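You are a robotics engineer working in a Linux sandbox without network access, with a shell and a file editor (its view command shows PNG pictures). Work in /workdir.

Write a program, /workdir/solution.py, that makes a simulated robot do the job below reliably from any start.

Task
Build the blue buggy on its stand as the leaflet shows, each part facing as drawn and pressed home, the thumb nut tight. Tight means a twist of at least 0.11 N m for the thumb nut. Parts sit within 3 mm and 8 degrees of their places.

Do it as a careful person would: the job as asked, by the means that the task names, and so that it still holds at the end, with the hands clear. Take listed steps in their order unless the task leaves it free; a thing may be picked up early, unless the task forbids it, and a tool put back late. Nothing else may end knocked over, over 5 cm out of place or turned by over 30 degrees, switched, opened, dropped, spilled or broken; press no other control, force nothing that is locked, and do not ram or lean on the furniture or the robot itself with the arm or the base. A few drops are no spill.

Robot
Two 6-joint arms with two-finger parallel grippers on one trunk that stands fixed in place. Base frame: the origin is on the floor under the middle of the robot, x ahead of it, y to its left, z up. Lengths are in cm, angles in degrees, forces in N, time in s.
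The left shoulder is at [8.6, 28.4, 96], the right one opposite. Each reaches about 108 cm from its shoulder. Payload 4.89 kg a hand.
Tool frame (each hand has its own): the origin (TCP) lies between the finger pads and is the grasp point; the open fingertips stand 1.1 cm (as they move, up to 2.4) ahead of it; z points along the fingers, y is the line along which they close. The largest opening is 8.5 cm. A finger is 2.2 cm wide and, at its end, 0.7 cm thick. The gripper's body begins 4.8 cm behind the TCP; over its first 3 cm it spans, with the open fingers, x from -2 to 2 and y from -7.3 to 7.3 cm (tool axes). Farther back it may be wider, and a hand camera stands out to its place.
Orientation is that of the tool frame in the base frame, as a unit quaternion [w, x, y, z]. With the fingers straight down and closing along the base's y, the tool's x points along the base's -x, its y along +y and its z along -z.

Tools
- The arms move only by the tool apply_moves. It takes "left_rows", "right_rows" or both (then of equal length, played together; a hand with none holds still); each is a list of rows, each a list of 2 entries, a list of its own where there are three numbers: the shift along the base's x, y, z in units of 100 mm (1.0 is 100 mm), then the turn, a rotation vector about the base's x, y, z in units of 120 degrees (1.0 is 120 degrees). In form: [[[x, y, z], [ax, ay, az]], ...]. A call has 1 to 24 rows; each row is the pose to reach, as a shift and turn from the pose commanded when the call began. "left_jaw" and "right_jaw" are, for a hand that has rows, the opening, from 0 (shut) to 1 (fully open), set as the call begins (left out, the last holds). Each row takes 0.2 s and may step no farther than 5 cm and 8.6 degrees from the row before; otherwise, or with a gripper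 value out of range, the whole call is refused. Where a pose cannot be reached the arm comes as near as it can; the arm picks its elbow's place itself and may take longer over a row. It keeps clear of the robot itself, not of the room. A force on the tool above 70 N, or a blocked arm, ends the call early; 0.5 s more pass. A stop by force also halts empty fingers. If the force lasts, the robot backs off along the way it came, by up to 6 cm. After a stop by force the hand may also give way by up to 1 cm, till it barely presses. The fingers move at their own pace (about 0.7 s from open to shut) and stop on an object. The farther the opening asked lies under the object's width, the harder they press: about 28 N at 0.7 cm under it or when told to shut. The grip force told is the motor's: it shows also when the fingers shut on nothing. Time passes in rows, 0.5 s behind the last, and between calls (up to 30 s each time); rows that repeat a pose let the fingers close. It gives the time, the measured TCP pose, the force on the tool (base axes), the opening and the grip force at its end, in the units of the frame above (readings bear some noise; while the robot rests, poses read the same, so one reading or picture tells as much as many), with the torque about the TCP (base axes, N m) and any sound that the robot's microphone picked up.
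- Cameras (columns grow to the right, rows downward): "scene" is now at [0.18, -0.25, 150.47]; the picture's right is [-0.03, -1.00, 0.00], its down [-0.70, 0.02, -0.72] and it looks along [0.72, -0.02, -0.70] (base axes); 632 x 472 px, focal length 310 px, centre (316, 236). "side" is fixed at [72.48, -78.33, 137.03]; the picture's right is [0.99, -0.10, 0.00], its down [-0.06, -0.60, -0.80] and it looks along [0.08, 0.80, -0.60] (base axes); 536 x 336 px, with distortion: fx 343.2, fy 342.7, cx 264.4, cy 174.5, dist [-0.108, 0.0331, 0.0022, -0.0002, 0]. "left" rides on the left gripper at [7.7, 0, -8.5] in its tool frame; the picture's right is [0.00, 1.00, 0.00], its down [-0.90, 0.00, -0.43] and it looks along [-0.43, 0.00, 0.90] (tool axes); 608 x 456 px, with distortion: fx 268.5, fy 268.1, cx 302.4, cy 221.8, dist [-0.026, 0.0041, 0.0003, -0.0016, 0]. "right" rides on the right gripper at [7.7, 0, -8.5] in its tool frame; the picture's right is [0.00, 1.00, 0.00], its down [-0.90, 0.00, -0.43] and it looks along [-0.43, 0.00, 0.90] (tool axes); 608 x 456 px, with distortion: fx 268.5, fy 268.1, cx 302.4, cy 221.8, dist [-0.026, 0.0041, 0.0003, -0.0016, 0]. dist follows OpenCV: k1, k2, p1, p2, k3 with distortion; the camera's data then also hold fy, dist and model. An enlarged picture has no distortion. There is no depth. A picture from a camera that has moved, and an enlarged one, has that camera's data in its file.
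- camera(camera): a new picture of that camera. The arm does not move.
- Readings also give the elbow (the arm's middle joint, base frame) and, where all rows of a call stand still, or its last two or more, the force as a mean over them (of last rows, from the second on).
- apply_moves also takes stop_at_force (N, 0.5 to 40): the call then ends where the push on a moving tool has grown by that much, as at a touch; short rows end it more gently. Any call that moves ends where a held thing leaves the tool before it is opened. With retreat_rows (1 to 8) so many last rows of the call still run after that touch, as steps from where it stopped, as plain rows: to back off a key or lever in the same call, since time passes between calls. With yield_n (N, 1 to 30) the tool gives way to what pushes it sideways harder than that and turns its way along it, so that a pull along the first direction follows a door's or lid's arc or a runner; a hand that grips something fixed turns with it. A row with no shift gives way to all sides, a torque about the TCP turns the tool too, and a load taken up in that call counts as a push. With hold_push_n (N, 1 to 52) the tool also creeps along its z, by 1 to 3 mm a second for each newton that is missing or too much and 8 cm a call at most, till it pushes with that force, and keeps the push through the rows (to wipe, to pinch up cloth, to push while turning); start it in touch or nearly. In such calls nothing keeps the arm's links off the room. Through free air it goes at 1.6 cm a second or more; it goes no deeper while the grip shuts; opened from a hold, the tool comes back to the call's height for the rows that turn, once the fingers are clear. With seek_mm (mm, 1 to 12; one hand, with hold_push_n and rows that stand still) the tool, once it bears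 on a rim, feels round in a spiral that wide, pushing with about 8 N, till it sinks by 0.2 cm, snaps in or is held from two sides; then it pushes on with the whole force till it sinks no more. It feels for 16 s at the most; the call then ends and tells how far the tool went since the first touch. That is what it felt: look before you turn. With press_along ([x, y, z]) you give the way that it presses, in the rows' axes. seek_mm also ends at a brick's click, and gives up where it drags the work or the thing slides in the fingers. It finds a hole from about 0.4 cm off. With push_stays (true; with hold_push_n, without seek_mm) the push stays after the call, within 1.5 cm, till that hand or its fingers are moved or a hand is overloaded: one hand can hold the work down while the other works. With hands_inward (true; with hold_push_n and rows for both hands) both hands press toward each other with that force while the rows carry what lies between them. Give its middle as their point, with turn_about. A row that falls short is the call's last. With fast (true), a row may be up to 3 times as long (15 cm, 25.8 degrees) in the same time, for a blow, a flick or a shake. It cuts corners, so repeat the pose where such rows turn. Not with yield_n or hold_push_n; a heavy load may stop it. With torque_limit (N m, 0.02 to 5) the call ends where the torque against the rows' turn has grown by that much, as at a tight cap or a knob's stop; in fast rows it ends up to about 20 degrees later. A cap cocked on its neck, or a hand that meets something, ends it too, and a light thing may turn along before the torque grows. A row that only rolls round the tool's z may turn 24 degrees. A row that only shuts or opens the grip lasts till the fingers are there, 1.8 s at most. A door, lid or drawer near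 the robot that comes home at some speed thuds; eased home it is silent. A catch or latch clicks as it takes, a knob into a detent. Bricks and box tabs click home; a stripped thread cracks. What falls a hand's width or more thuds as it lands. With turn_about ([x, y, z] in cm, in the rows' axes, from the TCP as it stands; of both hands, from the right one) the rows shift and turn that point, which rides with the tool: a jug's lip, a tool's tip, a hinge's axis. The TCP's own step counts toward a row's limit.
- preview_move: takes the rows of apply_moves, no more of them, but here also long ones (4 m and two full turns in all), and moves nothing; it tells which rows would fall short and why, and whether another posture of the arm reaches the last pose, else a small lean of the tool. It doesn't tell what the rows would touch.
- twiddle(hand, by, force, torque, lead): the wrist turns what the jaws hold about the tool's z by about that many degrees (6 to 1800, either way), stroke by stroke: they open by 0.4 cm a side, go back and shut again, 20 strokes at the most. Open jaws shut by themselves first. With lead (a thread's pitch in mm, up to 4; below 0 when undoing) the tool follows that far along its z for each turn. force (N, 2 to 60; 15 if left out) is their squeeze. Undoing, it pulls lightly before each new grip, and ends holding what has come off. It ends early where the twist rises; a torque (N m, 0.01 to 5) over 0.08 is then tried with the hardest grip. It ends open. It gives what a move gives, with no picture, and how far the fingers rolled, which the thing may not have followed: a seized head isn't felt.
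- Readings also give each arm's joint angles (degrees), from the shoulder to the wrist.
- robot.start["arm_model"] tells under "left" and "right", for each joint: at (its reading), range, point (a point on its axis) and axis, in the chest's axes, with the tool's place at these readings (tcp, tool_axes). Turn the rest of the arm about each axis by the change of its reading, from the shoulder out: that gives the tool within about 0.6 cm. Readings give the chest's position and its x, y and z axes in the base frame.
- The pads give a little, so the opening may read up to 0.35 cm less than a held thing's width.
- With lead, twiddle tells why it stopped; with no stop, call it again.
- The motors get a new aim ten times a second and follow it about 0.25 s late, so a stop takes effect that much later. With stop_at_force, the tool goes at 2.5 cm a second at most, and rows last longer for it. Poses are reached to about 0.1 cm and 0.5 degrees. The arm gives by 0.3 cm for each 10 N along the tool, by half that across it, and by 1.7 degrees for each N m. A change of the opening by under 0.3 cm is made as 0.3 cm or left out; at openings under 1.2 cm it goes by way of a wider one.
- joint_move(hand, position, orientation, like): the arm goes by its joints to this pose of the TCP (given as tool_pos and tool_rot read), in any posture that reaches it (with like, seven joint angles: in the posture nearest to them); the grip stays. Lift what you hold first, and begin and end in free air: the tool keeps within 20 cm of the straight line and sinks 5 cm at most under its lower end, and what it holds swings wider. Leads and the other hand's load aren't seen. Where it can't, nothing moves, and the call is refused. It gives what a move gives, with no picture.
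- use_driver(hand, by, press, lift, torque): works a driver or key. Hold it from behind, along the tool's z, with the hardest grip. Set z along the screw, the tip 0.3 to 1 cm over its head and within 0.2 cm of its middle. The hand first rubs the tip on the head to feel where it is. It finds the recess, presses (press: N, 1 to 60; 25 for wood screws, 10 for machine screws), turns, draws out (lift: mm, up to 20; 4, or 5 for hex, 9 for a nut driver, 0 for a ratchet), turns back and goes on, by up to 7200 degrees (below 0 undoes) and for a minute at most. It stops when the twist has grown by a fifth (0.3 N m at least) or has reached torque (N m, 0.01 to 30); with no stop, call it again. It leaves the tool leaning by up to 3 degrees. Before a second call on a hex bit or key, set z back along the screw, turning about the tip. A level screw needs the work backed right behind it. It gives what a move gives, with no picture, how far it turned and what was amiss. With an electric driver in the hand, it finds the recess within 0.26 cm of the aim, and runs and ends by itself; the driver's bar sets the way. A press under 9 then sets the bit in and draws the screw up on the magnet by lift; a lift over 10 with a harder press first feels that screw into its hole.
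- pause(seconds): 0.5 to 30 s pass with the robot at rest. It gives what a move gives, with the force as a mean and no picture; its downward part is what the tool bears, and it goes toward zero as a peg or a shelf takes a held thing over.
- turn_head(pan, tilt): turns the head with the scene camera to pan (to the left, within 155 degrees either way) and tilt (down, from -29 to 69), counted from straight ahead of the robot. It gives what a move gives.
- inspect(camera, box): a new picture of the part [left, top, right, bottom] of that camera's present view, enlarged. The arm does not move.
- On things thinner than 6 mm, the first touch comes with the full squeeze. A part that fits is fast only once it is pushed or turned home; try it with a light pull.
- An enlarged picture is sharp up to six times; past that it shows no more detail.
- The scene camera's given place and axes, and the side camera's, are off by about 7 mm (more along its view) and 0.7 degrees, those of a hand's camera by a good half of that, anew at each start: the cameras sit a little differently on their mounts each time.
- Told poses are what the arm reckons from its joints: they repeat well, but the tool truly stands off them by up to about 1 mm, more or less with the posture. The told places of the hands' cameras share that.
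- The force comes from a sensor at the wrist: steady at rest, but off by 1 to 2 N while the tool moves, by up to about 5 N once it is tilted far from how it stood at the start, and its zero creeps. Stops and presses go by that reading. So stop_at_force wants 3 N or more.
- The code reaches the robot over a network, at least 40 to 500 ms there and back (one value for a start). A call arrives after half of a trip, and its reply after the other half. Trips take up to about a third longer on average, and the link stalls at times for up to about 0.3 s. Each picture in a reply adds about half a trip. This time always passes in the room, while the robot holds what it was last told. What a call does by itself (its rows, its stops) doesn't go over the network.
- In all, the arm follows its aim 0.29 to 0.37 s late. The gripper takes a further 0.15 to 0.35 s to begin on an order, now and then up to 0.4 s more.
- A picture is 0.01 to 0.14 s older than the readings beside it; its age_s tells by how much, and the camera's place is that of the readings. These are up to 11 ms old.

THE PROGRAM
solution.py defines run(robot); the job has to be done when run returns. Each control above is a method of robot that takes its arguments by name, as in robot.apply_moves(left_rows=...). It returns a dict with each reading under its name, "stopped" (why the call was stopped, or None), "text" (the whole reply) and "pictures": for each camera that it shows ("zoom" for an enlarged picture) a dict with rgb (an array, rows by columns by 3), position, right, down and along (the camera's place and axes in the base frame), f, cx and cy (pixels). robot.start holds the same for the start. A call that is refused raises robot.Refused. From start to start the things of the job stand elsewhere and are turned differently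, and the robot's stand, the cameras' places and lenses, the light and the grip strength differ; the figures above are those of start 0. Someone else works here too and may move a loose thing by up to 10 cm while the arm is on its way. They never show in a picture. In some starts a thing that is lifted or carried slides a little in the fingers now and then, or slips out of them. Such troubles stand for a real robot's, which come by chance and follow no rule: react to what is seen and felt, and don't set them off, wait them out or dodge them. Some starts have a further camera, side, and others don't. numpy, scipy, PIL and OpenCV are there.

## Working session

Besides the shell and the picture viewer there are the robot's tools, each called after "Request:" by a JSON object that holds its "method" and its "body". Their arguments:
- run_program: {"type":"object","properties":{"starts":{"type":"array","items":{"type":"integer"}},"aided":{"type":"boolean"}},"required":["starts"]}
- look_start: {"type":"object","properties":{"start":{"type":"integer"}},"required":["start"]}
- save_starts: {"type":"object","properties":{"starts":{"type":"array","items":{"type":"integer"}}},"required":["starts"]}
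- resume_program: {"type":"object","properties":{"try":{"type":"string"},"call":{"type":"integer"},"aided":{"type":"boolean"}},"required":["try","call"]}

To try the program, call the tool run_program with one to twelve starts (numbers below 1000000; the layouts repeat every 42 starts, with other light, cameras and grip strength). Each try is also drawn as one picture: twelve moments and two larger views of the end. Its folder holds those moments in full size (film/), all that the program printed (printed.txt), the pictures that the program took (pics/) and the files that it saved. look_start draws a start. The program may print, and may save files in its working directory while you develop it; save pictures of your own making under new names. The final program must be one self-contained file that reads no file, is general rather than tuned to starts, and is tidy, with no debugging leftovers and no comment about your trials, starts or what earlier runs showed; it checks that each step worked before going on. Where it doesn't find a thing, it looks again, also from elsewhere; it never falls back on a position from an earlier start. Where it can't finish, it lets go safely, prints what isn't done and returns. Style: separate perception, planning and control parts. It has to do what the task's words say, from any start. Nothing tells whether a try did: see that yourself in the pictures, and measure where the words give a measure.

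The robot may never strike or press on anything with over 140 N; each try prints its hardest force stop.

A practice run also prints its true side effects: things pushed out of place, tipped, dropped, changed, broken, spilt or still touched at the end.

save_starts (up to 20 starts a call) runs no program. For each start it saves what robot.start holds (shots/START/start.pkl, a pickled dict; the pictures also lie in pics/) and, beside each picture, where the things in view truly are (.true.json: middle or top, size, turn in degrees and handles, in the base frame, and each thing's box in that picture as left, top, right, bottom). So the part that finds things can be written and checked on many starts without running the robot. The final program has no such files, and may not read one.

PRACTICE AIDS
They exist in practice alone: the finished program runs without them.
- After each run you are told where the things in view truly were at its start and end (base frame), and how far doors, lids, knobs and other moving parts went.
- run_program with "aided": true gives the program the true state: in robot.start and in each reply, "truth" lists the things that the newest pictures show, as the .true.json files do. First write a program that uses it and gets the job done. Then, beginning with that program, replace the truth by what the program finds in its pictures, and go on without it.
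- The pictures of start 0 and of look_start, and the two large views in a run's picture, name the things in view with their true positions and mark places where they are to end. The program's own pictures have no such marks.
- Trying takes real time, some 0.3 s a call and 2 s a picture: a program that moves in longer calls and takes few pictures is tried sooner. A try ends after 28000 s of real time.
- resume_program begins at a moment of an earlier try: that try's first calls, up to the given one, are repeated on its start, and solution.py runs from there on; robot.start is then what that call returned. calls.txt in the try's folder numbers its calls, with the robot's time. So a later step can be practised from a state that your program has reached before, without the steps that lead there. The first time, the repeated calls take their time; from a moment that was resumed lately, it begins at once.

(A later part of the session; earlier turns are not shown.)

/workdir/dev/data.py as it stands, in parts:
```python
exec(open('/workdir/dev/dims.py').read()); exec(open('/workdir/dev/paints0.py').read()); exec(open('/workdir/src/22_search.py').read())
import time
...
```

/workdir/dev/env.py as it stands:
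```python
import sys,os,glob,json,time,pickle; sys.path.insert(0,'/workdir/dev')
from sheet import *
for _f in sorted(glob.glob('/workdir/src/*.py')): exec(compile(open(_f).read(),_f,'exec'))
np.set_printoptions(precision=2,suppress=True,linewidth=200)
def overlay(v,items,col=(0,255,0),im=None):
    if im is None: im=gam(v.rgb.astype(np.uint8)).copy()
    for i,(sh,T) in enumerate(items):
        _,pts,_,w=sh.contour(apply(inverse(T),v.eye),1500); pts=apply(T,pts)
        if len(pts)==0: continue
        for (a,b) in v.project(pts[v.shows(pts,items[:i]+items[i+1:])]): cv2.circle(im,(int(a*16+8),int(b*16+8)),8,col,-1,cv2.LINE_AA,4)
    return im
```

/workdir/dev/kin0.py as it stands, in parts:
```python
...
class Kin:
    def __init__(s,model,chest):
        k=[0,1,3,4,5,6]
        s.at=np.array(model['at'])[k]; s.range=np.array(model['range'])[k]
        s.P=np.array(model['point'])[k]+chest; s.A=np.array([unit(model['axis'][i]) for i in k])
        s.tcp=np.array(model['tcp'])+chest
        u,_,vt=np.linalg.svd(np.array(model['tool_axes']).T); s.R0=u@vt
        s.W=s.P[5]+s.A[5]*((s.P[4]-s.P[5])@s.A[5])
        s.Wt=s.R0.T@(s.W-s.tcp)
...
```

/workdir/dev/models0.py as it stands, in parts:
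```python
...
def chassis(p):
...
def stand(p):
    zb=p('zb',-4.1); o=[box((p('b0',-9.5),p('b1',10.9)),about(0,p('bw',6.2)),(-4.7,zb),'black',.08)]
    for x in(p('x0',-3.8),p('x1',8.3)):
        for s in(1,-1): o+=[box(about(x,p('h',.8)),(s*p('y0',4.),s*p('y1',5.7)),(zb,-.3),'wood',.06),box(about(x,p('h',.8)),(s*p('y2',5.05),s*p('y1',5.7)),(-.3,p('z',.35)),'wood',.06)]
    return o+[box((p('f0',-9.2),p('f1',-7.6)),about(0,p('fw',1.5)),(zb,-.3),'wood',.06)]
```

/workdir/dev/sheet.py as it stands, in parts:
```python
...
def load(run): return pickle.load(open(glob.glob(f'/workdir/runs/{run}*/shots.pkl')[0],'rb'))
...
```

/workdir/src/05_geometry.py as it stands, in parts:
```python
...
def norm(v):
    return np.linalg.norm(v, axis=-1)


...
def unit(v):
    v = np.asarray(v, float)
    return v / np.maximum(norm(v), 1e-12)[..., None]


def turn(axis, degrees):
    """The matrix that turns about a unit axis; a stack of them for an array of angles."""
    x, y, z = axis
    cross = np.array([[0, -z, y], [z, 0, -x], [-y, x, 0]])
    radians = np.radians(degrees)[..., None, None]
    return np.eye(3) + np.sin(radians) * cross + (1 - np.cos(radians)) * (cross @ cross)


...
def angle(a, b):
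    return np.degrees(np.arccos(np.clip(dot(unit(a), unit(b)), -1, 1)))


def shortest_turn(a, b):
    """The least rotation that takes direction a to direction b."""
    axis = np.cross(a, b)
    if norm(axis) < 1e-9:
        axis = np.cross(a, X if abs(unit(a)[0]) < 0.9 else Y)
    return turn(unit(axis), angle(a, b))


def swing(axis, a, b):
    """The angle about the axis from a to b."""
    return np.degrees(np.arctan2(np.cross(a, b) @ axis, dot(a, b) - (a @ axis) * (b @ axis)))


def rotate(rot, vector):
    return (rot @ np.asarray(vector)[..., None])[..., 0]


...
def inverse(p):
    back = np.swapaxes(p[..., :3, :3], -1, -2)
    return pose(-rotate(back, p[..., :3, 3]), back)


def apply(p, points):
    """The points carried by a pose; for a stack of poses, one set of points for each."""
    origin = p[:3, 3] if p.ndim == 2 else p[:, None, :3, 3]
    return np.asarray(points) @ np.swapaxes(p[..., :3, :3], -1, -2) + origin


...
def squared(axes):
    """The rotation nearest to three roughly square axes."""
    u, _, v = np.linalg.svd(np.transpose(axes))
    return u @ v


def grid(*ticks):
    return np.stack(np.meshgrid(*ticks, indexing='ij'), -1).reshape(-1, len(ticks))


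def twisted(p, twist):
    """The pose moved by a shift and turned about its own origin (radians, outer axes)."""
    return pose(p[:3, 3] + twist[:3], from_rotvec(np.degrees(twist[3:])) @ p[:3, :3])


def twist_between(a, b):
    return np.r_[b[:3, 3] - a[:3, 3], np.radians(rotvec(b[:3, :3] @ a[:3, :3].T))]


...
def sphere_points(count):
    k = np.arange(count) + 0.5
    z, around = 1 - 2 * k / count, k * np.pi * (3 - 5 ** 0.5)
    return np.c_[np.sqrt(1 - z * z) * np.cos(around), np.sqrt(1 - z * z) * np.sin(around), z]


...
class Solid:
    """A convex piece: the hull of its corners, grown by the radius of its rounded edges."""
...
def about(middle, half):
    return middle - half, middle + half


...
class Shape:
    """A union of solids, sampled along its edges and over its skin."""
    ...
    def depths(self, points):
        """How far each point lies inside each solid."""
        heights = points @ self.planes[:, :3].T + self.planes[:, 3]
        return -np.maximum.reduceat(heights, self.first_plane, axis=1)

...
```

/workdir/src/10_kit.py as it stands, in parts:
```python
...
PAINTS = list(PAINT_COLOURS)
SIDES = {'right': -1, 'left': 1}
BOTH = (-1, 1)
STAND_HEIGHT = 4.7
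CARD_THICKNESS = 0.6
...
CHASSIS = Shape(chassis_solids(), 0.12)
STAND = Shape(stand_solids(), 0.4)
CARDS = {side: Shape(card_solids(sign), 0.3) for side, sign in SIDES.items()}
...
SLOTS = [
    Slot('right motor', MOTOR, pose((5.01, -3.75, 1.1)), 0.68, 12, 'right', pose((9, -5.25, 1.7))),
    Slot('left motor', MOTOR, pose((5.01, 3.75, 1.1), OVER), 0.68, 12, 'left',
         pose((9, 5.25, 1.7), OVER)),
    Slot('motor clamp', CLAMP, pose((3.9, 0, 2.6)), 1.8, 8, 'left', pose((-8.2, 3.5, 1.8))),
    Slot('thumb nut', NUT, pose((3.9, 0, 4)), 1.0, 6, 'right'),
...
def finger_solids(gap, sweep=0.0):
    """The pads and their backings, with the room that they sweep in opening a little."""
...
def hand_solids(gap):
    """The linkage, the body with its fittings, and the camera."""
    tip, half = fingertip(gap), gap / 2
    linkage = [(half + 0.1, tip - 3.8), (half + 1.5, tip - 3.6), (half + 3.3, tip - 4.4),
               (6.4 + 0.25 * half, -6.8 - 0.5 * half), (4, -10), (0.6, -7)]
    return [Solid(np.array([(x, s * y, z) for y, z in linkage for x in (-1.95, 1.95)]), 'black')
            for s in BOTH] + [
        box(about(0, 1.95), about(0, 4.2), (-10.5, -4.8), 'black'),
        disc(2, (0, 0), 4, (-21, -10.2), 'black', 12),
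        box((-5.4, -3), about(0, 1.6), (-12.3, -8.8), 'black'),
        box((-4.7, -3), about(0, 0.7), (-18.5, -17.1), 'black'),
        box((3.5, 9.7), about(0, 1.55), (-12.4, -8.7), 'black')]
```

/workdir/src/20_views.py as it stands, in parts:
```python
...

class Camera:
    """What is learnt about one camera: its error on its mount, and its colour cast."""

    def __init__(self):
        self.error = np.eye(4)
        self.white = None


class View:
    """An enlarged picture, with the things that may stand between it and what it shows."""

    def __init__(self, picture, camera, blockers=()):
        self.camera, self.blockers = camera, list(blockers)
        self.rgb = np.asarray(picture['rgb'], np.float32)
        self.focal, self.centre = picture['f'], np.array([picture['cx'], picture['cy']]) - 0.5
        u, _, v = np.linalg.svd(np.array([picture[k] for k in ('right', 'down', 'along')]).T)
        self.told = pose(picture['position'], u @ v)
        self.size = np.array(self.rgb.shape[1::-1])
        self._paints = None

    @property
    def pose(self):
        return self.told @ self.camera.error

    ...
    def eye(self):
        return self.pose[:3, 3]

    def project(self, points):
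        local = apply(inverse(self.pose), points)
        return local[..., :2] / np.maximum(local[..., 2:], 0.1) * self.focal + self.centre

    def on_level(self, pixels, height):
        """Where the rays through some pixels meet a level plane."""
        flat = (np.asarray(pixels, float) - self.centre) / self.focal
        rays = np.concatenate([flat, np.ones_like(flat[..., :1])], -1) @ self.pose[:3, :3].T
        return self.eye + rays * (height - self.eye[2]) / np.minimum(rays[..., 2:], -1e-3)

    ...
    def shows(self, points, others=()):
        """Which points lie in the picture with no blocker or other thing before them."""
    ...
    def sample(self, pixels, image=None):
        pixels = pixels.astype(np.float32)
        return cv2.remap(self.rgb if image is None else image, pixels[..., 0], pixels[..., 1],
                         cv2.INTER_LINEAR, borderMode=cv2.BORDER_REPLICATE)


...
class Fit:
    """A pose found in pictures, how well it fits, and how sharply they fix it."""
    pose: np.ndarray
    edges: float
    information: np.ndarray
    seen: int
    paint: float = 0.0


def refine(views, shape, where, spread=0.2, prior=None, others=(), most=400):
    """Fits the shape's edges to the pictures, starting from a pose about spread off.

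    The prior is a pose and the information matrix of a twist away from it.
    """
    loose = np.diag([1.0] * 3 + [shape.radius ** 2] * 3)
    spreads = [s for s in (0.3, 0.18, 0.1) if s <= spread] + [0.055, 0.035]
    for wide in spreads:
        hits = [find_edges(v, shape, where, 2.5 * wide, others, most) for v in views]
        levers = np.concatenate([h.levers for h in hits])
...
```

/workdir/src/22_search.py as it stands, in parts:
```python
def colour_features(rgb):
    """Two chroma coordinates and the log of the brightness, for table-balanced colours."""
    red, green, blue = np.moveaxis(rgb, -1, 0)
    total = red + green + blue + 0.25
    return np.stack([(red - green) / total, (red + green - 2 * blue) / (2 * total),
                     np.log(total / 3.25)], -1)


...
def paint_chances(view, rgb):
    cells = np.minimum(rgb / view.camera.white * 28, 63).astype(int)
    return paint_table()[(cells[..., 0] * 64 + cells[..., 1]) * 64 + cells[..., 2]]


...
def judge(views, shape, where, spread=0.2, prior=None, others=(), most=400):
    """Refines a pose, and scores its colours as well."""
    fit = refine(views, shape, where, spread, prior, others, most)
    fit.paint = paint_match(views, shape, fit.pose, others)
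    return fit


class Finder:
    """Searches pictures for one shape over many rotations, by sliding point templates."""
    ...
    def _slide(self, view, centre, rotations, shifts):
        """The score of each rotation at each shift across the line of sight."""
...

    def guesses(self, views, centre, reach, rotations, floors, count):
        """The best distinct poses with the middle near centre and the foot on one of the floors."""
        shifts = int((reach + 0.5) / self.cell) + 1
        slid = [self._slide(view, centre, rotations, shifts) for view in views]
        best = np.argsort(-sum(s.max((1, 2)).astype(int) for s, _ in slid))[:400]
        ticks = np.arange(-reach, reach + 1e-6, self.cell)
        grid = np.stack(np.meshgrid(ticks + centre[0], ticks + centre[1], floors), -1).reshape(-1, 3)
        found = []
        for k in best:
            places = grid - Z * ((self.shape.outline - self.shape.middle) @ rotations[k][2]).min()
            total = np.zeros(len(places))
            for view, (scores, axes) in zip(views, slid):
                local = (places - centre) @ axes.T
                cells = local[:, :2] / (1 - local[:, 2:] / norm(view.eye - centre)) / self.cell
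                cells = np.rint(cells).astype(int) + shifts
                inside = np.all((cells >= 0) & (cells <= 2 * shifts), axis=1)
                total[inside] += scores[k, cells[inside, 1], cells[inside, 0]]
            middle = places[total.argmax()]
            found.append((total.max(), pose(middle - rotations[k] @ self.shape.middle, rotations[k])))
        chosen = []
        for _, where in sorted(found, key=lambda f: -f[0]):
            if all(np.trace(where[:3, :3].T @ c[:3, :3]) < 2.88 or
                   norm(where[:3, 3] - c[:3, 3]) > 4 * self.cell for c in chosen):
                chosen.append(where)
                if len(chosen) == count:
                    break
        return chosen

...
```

View /workdir/v.png

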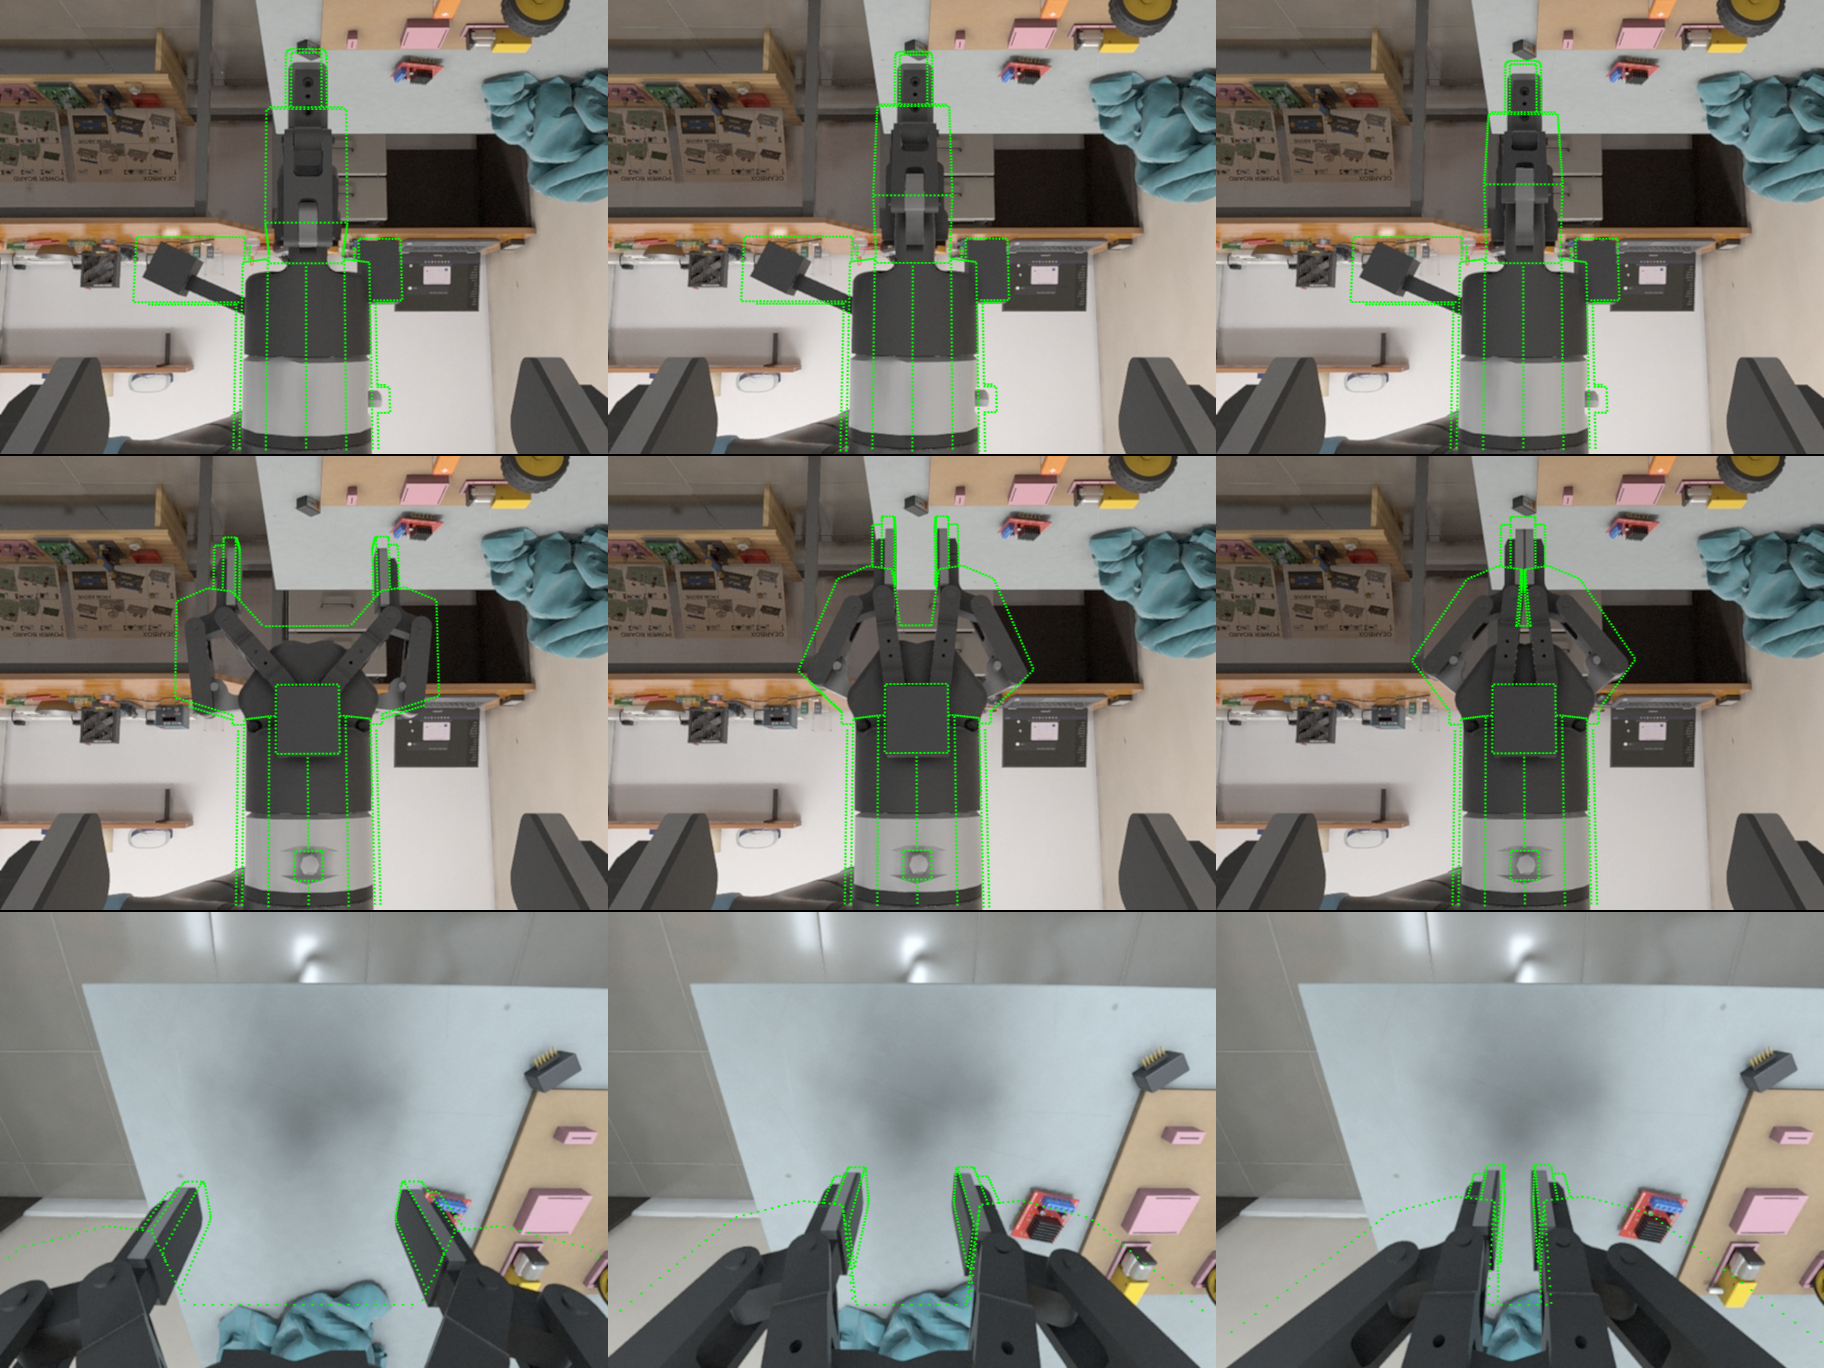

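```bash
cd /workdir && python3 - <<'EOF'
s=open('src/10_kit.py').read()
a=s.index("    linkage = [(half"); b=s.index("        box(about(0, 1.95), about(0, 4.2)")
s=s[:a]+'''    linkage = [(1.35, half + 0.05, tip - 3.75), (1.35, half + 1.4, tip - 3.5),
               (1.2, half + 3.1, tip - 4.3), (1.2, 6.3 + 0.25 * half, -7.2 - 0.5 * half),
               (1.95, half * 0.7 + 1.6, tip - 6), (1.95, 4, -10), (1.95, 0.6, -7)]
    return [Solid(np.array([(t * x, s * y, z) for x, y, z in linkage for t in BOTH]), 'black')
            for s in BOTH] + [
'''+s[b:]
s+='''

@lru_cache(64)
def gripper_shape(gap):
    """What a hand's own camera sees of it."""
    return Shape(finger_solids(gap) + hand_solids(gap)[:3], 1.0)
'''
open('src/10_kit.py','w').write(s)
s=open('src/20_views.py').read()
s=s.replace("""        u, _, v = np.linalg.svd(np.array([picture[k] for k in ('right', 'down', 'along')]).T)
        self.told = pose(picture['position'], u @ v)
        self.size = np.array(self.rgb.shape[1::-1])
        self._paints = None
""","""        self.told = told_pose(picture)
        self.size = np.array(self.rgb.shape[1::-1])
""")
a=s.index('class Camera:'); b=s.index('class View:')
s=s[:a]+'''def told_pose(picture):
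    return pose(picture['position'], squared([picture[k] for k in ('right', 'down', 'along')]))


class Camera:
    """A camera's lens, and what is learnt about it: its error on its mount, its colour cast."""

    def __init__(self, picture):
        self.focal, self.centre = picture['f'], np.array([picture['cx'], picture['cy']])
        self.size = np.array(picture['rgb'].shape[1::-1])
        self.error = np.eye(4)
        self.white = None

    def box_around(self, told, point, half):
        """The part of the picture that reaches half a width to either side of a point."""
        local = apply(inverse(told @ self.error), point)
        depth = max(local[2], 1)
        reach = np.minimum(half * self.focal / depth * np.array([1, 0.75]), self.size / 2 - 1)
        middle = np.clip(local[:2] / depth * self.focal + self.centre, reach, self.size - reach)
        return [int(edge) for edge in (*(middle - reach), *(middle + reach))]


'''+s[b:]
open('src/20_views.py','w').write(s)
s=open('src/22_search.py').read()
a=s.index('    def guesses(')
s=s[:a]+'''    def guesses(self, views, centre, reach, rotations, places, count):
        """The best distinct poses; places gives, for a rotation, where the middle may lie."""
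        shifts = int((reach + 0.5) / self.cell) + 1
        slid = [self._slide(view, centre, rotations, shifts) for view in views]
        found = []
        for k in np.argsort(-sum(s.max((1, 2)).astype(int) for s, _ in slid))[:400]:
            middles = places(rotations[k])
            total = np.zeros(len(middles))
            for view, (scores, axes) in zip(views, slid):
                local = (middles - centre) @ axes.T
                cells = local[:, :2] / (1 - local[:, 2:] / norm(view.eye - centre)) / self.cell
                cells = np.rint(cells).astype(int) + shifts
                inside = np.all((cells >= 0) & (cells <= 2 * shifts), axis=1)
                total[inside] += scores[k, cells[inside, 1], cells[inside, 0]]
            origin = middles[total.argmax()] - rotations[k] @ self.shape.middle
            found.append((total.max(), pose(origin, rotations[k])))
        chosen = []
        for _, where in sorted(found, key=lambda f: -f[0]):
            if all(np.sum(where[:3, :3] * c[:3, :3]) < 2.88 or
                   norm(where[:3, 3] - c[:3, 3]) > 4 * self.cell for c in chosen):
                chosen.append(where)
                if len(chosen) == count:
                    break
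        return chosen

    def best(self, views, guesses, others=()):
        fits = [judge(views, self.shape, where, 2 * self.cell, None, others, 160)
                for where in guesses]
        fits = sorted(fits, key=lambda fit: -fit.score)[:3]
        return max((judge(views, self.shape, fit.pose, 0.2, None, others) for fit in fits),
                   key=lambda fit: fit.score)

    def lying(self, views, centre, reach, rotations, floors, count=14, others=()):
        """The best fit with the middle over a place near centre and the foot on one of the floors."""
        ticks = np.arange(-reach, reach + 1e-6, self.cell)
        feet = grid(ticks + centre[0], ticks + centre[1], floors)
        outline = self.shape.outline - self.shape.middle
        return self.best(views, self.guesses(views, centre, reach, rotations,
                                             lambda rot: feet - Z * (outline @ rot[2]).min(),
                                             count), others)

    def pinched(self, view, tool, expected):
        """The best fit of a thing that may have slid and turned between the pads."""
        centre, ticks = apply(expected, self.shape.middle), np.arange(-1.6, 1.61, self.cell)
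        middles = centre + grid(ticks, [0], ticks) @ tool[:3, :3].T
        rotations = turn(tool[:3, 1], np.arange(-90, 91, 5)) @ expected[:3, :3]
        return self.best([view], self.guesses([view], centre, 1.6, rotations, lambda _: middles, 8))


def spins(ups, step):
    """The rotations that turn one of these directions of a part upward, at every heading."""
    return np.concatenate([turn(Z, np.arange(0, 360, step)) @ shortest_turn(up, Z) for up in ups])


@lru_cache(None)
def finder(shape):
    return Finder(shape, 0.2 if shape.radius < 8 else 0.4)


@lru_cache(None)
def any_rotation():
    return np.concatenate([spins(sphere_points(90), 15), spins([X, -X, Y, -Y, Z, -Z], 10)])
'''
open('src/22_search.py','w').write(s)
s=open('src/20_views.py').read()
s=s.replace('''    paint: float = 0.0

''','''    paint: float = 0.0

    @property
    def score(self):
        return self.edges + self.paint


def belief(where, shift, degrees):
    """A prior: the pose, known to about this shift and this angle."""
    return where, np.diag([shift ** -2.0] * 3 + [np.radians(degrees) ** -2] * 3)

''',1)
open('src/20_views.py','w').write(s)
EOF
cat > src/24_world.py <<'EOF'


@dataclass(eq=False)
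class Thing:
    """Something on the table, and its pose if that is known."""
    shape: Shape
    pose: np.ndarray = None
    slot: Slot = None
    fitted: bool = False

    @property
    def kind(self):
        return self.slot.kind

    @property
    def middle(self):
        return apply(self.pose, self.shape.middle)


class World:
    """What is believed about the table and the things on it."""

    USUAL_TABLE_HEIGHT = 74.0

    def __init__(self):
        self.chassis, self.stand = Thing(CHASSIS), Thing(STAND)
        self.cards = {side: Thing(shape) for side, shape in CARDS.items()}
        self.parts = [Thing(slot.kind.shape, slot=slot) for slot in SLOTS]
        self.level = self.USUAL_TABLE_HEIGHT
        self.edge = None
        self.bare_places = np.zeros((0, 2))

    def things(self, *but):
        """The shapes and poses of all that has been found."""
        return [(thing.shape, thing.pose)
                for thing in (self.chassis, self.stand, *self.cards.values(), *self.parts)
                if thing.pose is not None and thing not in but]

    def goal(self, part):
        return self.chassis.pose @ part.slot.place

    def way_in(self, part):
        return self.chassis.pose[:3, :3] @ part.slot.way

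    def set_up(self, chassis):
        """Takes the chassis, level on its stand, as the measure of the table's height."""
        self.chassis.pose = self.stand.pose = chassis
        self.level = chassis[2, 3] - STAND_HEIGHT

    def move_chassis(self, where):
        change = where @ inverse(self.chassis.pose)
        for thing in (self.chassis, *(part for part in self.parts if part.fitted)):
            thing.pose = change @ thing.pose

    def floor_under(self, point):
        """The height of the table, card or chassis plate at a place."""
        if np.all(abs(apply(inverse(self.chassis.pose), point)[:2]) < (10, 5)):
            return self.level + STAND_HEIGHT
        on_card = any(np.all(abs(apply(inverse(card.pose), point)[:2]) < (11.5, 10))
                      for card in self.cards.values() if card.pose is not None)
        return self.level + CARD_THICKNESS * on_card

    def within_work_area(self, points):
        across = points[..., :2] - self.chassis.pose[:2, 3]
        return (points[..., 0] > self.edge) & (across[..., 0] < 30) & (abs(across[..., 1]) < 56)


def blobs(strength, width, count):
    """The pixels where a map, blurred to this width, peaks highest."""
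    smooth = cv2.GaussianBlur(strength, (0, 0), width)
    peaks = np.argwhere((smooth == ndimage.maximum_filter(smooth, int(3 * width))) & (smooth > 0.04))
    return peaks[np.argsort(-smooth[tuple(peaks.T)])[:count], ::-1]


def unexplained(view, paint, things):
    """The chance of a paint at each pixel, save where known things show that paint."""
    chance = paint_chances(view, cv2.GaussianBlur(view.rgb, (0, 0), 0.8))[..., PAINTS.index(paint)]
    chance = np.ascontiguousarray(chance)
    for shape, where in [*things, *view.blockers]:
        for solid in shape.solids:
            if paint == solid.paint or paint == 'white' and solid.paint == 'silver':
                corners = apply(where, solid.corners)
                hull = cv2.convexHull(view.project(corners).clip(-4000, 4000).astype(np.int32))
                border = 2 * (solid.rounding + 0.15) * view.scale(corners.mean(0))
                cv2.fillConvexPoly(chance, hull, 0)
                cv2.polylines(chance, [hull], True, 0, int(np.clip(border, 1, 60)))
    return chance


def spot_chassis(view, level):
    """Places in a wide picture where a blue plate may lie."""
    places = grid(np.arange(45, 115, 1.0), np.arange(-60, 60, 1.0), [level + STAND_HEIGHT])
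    pixels = view.project(places).reshape(70, 120, 2)
    blue = paint_chances(view, view.sample(pixels))[..., PAINTS.index('blue')]
    plate = cv2.blur(blue, (9, 17)) - cv2.blur(blue, (21, 31))
    return [places[row * 120 + column] for column, row in blobs(plate, 2, 4)]


def find_chassis(view, near, reach):
    rotations = turn(Z, np.arange(-12, 13, 2))
    return finder(CHASSIS).lying([view], near + Z * CHASSIS.middle[2], reach, rotations,
                                 [near[2] - 0.3], 3, [])


def calibrate(sightings, chassis):
    """Solves for the cameras' errors and the chassis' pose, from its fits in many views."""
    cameras = list({view.camera: None for view, _ in sightings})
    floor = np.diag([0.03 ** 2] * 3 + [0.002 ** 2] * 3)
    rows = [(view, inverse(view.pose) @ fit.pose, np.linalg.inv(np.linalg.cholesky(
        np.linalg.inv(fit.information + 1e-3 * np.eye(6)) + floor))) for view, fit in sightings]

    def misfits(twists):
        where, *errors = twists.reshape(-1, 6)
        out = [(errors / np.array([0.5] * 3 + [0.009] * 3)).ravel()]
        for view, local, weight in rows:
            seen = view.told @ twisted(np.eye(4), errors[cameras.index(view.camera)]) @ local
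            out.append(weight @ twist_between(twisted(chassis, where), seen))
        return np.concatenate(out)

    solved = least_squares(misfits, np.zeros(6 + 6 * len(cameras)), loss='soft_l1', f_scale=2)
    where, *errors = solved.x.reshape(-1, 6)
    for camera, error in zip(cameras, errors):
        camera.error = twisted(np.eye(4), error)
    return twisted(chassis, where)


def find_table_edge(views, world):
    """The x of the table's front edge: the first line across the pictures before the cards."""
    x, y = world.chassis.pose[:2, 3]
    xs, ys = np.arange(x - 13, x - 30, -0.1), np.arange(y - 44, y + 44, 0.5)
    places, steps = grid(ys, xs, [world.level])[:, [1, 0, 2]], []
    for view in views:
        seen = view.shows(places).reshape(len(ys), -1).all(1)
        colours = view.sample(view.project(places).reshape(len(ys), -1, 2))[seen]
        steps.append(ndimage.gaussian_filter1d(np.log(colours + 10), 1.5, axis=1, order=1))
    strength = norm(np.median(np.concatenate(steps), axis=0))
    return xs[np.argmax(strength > 0.6 * strength.max())] - 0.1


def find_bare_places(views, world):
    """Places near the front edge around which the pictures show nothing but table."""
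    xs, ys = world.edge + np.arange(0.6, 22, 0.25), world.chassis.pose[1, 3] + np.arange(-50, 50, 0.25)
    places, bare = grid(xs, ys, [world.level]), np.zeros((len(xs), len(ys)), bool)
    for view in views:
        colours = view.sample(view.project(places).reshape(*bare.shape, 2))
        features = colour_features(cv2.blur(colours, (3, 3)) / view.camera.white)
        plain = (norm(features[..., :2]) < 0.05) & (features[..., 2] > -0.7)
        bare |= plain & view.shows(places).reshape(bare.shape)
    roomy = ndimage.distance_transform_edt(np.pad(bare, 1))[1:-1, 1:-1] * 0.25 > 3
    return places.reshape(*bare.shape, 3)[::4, ::4, :2][roomy[::4, ::4]]


def find_card(view, side, world):
    """The best fit of the parts card that lies to one side of the chassis."""
    shape, near = CARDS[side], world.chassis.pose[:3, 3] + SIDES[side] * 21 * Y
    others = world.things(world.cards[side], *world.parts)
    return finder(shape).lying([view], np.r_[near[:2], world.level + shape.middle[2]], 9,
                               turn(Z, np.arange(-24, 25, 2)), [world.level], 3, others)


def find_loose(views, part, world, count=4):
    """Fits of a part at the places where its key paint shows and no known thing explains it."""
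    others, shape, fits = world.things(part), part.shape, []
    rotations = np.concatenate([any_rotation()[::2], spins(part.kind.rests, 10)])
    for view in views:
        scale = view.scale(view.on_level(view.size / 2, world.level))
        chance = unexplained(view, part.kind.key_paint, others)
        pixels = grid(*map(np.arange, chance.shape))[:, ::-1]
        chance *= world.within_work_area(view.on_level(pixels, world.level + 1)).reshape(chance.shape)
        labels, _ = ndimage.label(chance > 0.5)
        vast = np.bincount(labels.ravel()) > 12 * (shape.radius * scale) ** 2
        chance[ndimage.binary_dilation(vast[labels] & (labels > 0), iterations=4)] = 0
        for pixel in blobs(chance, 0.3 * shape.radius * scale, count):
            floor = world.floor_under(view.on_level(pixel, world.level + STAND_HEIGHT + 1))
            if floor < world.level + STAND_HEIGHT:
                floor = world.floor_under(view.on_level(pixel, world.level + 1))
            centre = view.on_level(pixel, floor + 1)
            fits.append(finder(shape).lying([view], centre, 0.6 + 0.4 * shape.radius, rotations,
                                            [floor], 6, others))
    fits = [fit for fit in fits if not overlaps(shape, fit.pose, others)]
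    return sorted(fits, key=lambda fit: -fit.score)


def overlaps(shape, where, things):
    """Whether a good share of the shape would lie inside other things."""
    points = apply(where, 0.7 * shape.skin_points[:60] + 0.3 * shape.middle)
    return any((other.depths(apply(inverse(there), points)).max(1) > 0.05).mean() > 0.3
               for other, there in things
               if norm(apply(there, other.middle) - where[:3, 3]) < other.radius + shape.radius)


def find_near(views, part, world, reach=1.6):
    """The best fit of a part, in any posture, near where it's believed to be."""
    others, middle = world.things(part), part.middle
    floors = sorted({world.floor_under(middle + 2 * shift) + rise
                     for shift in (X, Y, -X, -Y) for rise in (0, 0.3)})
    fits = [judge(views, part.shape, part.pose, 0.3, None, others),
            finder(part.shape).lying(views, middle, reach, any_rotation(), floors, 14, others)]
    return max(fits, key=lambda fit: fit.score)
EOF
cat > src/30_kinematics.py <<'EOF'


# ======================================================================================
# Planning
# ======================================================================================

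def cone(axis, a, b, value, sign):
    """The angle about the axis that brings the dot product of a and b to the value."""
    fixed = (a @ axis) * (b @ axis)
    along, across = dot(a, b) - fixed, dot(np.cross(axis, a), b)
    ratio = (value - fixed) / np.hypot(along, across)
    opening = np.arccos(np.where(abs(ratio) <= 1, ratio, np.nan))
    return np.degrees(np.arctan2(across, along) + sign * opening)


class Kinematics:
    """One six-joint arm with three parallel axes, kept in the posture that it starts in."""

    def __init__(self, model, chest):
        joints = np.flatnonzero(norm(np.array(model['axis'])) > 0.5)
        self.start, self.limits = (np.array(model[k])[joints] for k in ('at', 'range'))
        self.points = apply(chest, np.array(model['point'])[joints])
        self.axes = unit(np.array(model['axis'])[joints]) @ chest[:3, :3].T
        self.tool = chest @ pose(model['tcp'], squared(model['tool_axes']))
        self.wrist = self.points[5] + self.axes[5] * ((self.points[4] - self.points[5]) @ self.axes[5])
        self.posture = min(itertools.product(BOTH, repeat=3), key=lambda signs: np.nan_to_num(
            norm(self.solve(self.tool[None], signs)[0] - self.start), nan=np.inf))

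    def forward(self, joints):
        """The tool's poses, and a point on each joint, for rows of joint angles."""
        chain, points = np.eye(4)[None].repeat(len(joints), 0), []
        for point, axis, change in zip(self.points, self.axes, (joints - self.start).T):
            points.append(apply(chain, point[None])[:, 0])
            rot = turn(axis, change)
            chain = chain @ pose(point - rot @ point, rot)
        return chain @ self.tool, np.stack(points, 1)

    def solve(self, tools, posture=None):
        """Joint angles for a stack of tool poses; NaN where a pose is out of reach."""
        shoulder, flip, elbow = posture or self.posture
        points, axes, hinge = self.points, self.axes, self.axes[1]
        change = tools @ inverse(self.tool)
        wrist = apply(change, self.wrist[None])[:, 0] - points[0]
        pan = cone(axes[0], hinge, wrist, hinge @ (self.wrist - points[0]), shoulder)
        back = turn(axes[0], -pan)
        rest = back @ change[:, :3, :3]
        bend = cone(axes[4], axes[5], hinge, rest @ axes[5] @ hinge, flip)
        roll = swing(axes[5], hinge @ rest, hinge @ turn(axes[4], bend))
        pitch = rest @ turn(axes[5], -roll) @ turn(axes[4], -bend)
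        flat = np.eye(3) - np.outer(hinge, hinge)
        span = (rotate(back, wrist) + points[0] - pitch @ (self.wrist - points[3]) - points[1]) @ flat
        upper, fore = (points[2] - points[1]) @ flat, (points[3] - points[2]) @ flat
        fold = cone(axes[2], fore, upper, (dot(span, span) - upper @ upper - fore @ fore) / 2, elbow)
        lift = swing(hinge, upper + turn(axes[2], fold) @ fore, span)
        nod = (swing(hinge, axes[4], pitch @ axes[4]) - lift - fold * (axes[2] @ hinge)) \
            * (axes[3] @ hinge)
        middle = self.limits.mean(1)
        joints = (self.start + np.c_[pan, lift, fold, nod, bend, roll] - middle + 180) % 360
        joints += middle - 180
        joints[~np.all((joints >= self.limits[:, 0]) & (joints <= self.limits[:, 1]), 1)] = np.nan
        return joints

    def strain(self, joints):
        """A cost that grows toward the arm's limits and its singular postures."""
        spare = np.minimum(joints - self.limits[:, 0], self.limits[:, 1] - joints).min(1)
        spare = np.minimum.reduce([spare - 4, joints[:, 2] - 12, 72 - abs(abs(joints[:, 4]) - 90)])
        return np.where(spare > 0, 2 * np.exp(-np.fmax(spare, 0) / 8), np.inf)


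class Relief:
    """The height of everything on the table, grown by several margins."""

    CELL, MARGINS = 0.1, (0.08, 0.2, 0.35, 0.6, 1.2)

    def __init__(self, world, *but):
        self.corner = np.array([world.edge - 12, world.chassis.pose[1, 3] - 64])
        heights = np.full((680, 1280), world.level, np.float32)
        heights[:int(11 / self.CELL)] = 0
        for shape, where in world.things(*but):
            for solid, planes in zip(shape.solids, shape.solid_planes):
                self._raise(heights, apply(where, solid.corners), planes @ inverse(where), solid)
        self.grown = [self._grow(heights, margin / self.CELL) + margin for margin in self.MARGINS]
        self.roof = self._grow(self.grown[-1][::10, ::10].copy(), 5)

    @staticmethod
    def _grow(heights, cells):
        size = 2 * round(cells) + 1
        return cv2.dilate(heights, cv2.getStructuringElement(cv2.MORPH_ELLIPSE, (size, size)))

    def _raise(self, heights, corners, planes, solid):
        """Draws one convex solid."""
        low, high = (np.clip((end[:2] - self.corner) / self.CELL, 0, heights.shape).astype(int)
                     for end in (corners.min(0) - solid.rounding, corners.max(0) + solid.rounding + 0.1))
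        window = heights[low[0]:high[0], low[1]:high[1]]
        centres = self.corner + (grid(*map(np.arange, low, high)) + 0.5) * self.CELL
        slopes = np.where(abs(planes[:, 2]) < 1e-4, 1e-4, planes[:, 2])
        levels = -(centres @ planes[:, :2].T + planes[:, 3] - 0.02) / slopes
        top, bottom = levels[:, slopes > 0].min(1), levels[:, slopes < 0].max(1)
        np.maximum(window, np.where(top >= bottom, top, 0).reshape(window.shape), out=window)

    def _above(self, heights, points, cell):
        cells = ((points[..., :2] - self.corner) / cell).astype(np.int32)
        cells = np.clip(cells, 0, np.array(heights.shape, np.int32) - 1)
        return np.all(points[..., 2] > heights[cells[..., 0], cells[..., 1]], axis=-1)

    def room(self, poses, points, least=0):
        """For each pose, how many of the margins the points that it carries keep."""
        kept = np.zeros(len(poses), int)
        for start in range(0, len(poses), 300):
            clear = np.arange(start, min(start + 300, len(poses)))
            placed = apply(poses[clear].astype(np.float32), points.astype(np.float32))
            for level in range(least, len(self.grown)):
                above = self._above(self.grown[level], placed, self.CELL)
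                clear, placed = clear[above], placed[above]
                kept[clear] = level + 1
        return kept

    def clears(self, points, radius):
        """Whether balls around each set of points stay above everything near them."""
        return self._above(self.roof, points - radius * Z, 10 * self.CELL)


def hull_points(solids, spacing):
    """Points along the solids' edges and over their faces."""
    points = []
    for solid in solids:
        for triangle in solid.corners[ConvexHull(solid.corners).simplices]:
            count = int(norm(triangle - np.roll(triangle, 1, 0)).max() / spacing * 2) + 1
            shares = grid(*[np.arange(count + 1) / count] * 2)
            shares = shares[shares.sum(1) < 1.001]
            points.append(np.c_[shares, 1 - shares.sum(1)] @ triangle)
    points = np.concatenate([solid.corners for solid in solids] + points)
    first = np.unique(np.rint(points / spacing), axis=0, return_index=True)[1]
    return np.concatenate([solid.corners for solid in solids] + [points[first]])


@lru_cache(256)
def gripper_points(gap, sweep):
    """Points on the fingers, and on the rest of the hand, as it opens from a gap by a sweep."""
    return hull_points(finger_solids(gap, sweep), 0.4), hull_points(hand_solids(gap + sweep), 1.3)
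EOF
python3 - <<'EOF'
exec(open('/workdir/dev/env.py').read())
s=pickle.load(open('/workdir/shots/0/start.pkl','rb'))
for h in SIDES:
    K=Kinematics(s['arm_model'][h],pose(s['chest position'],squared(s['chest axes']))); print(K.posture)
    q=K.start+np.random.uniform(-30,30,(5000,6)); T,P=K.forward(q); t=time.time(); q2=K.solve(T); print(time.time()-t,np.nanmax(abs(q2-q)),np.isnan(q2).any(1).mean())
t=time.time(); print([len(x) for x in gripper_points(2.,.3)],time.time()-t)
EOF
```

```text
(1, 1, 1)
0.006573915481567383 0.0011858087133305162 0.0
(-1, 1, 1)
0.006605863571166992 0.0006347045377292915 0.0
[666, 641] 0.033727407455444336
```

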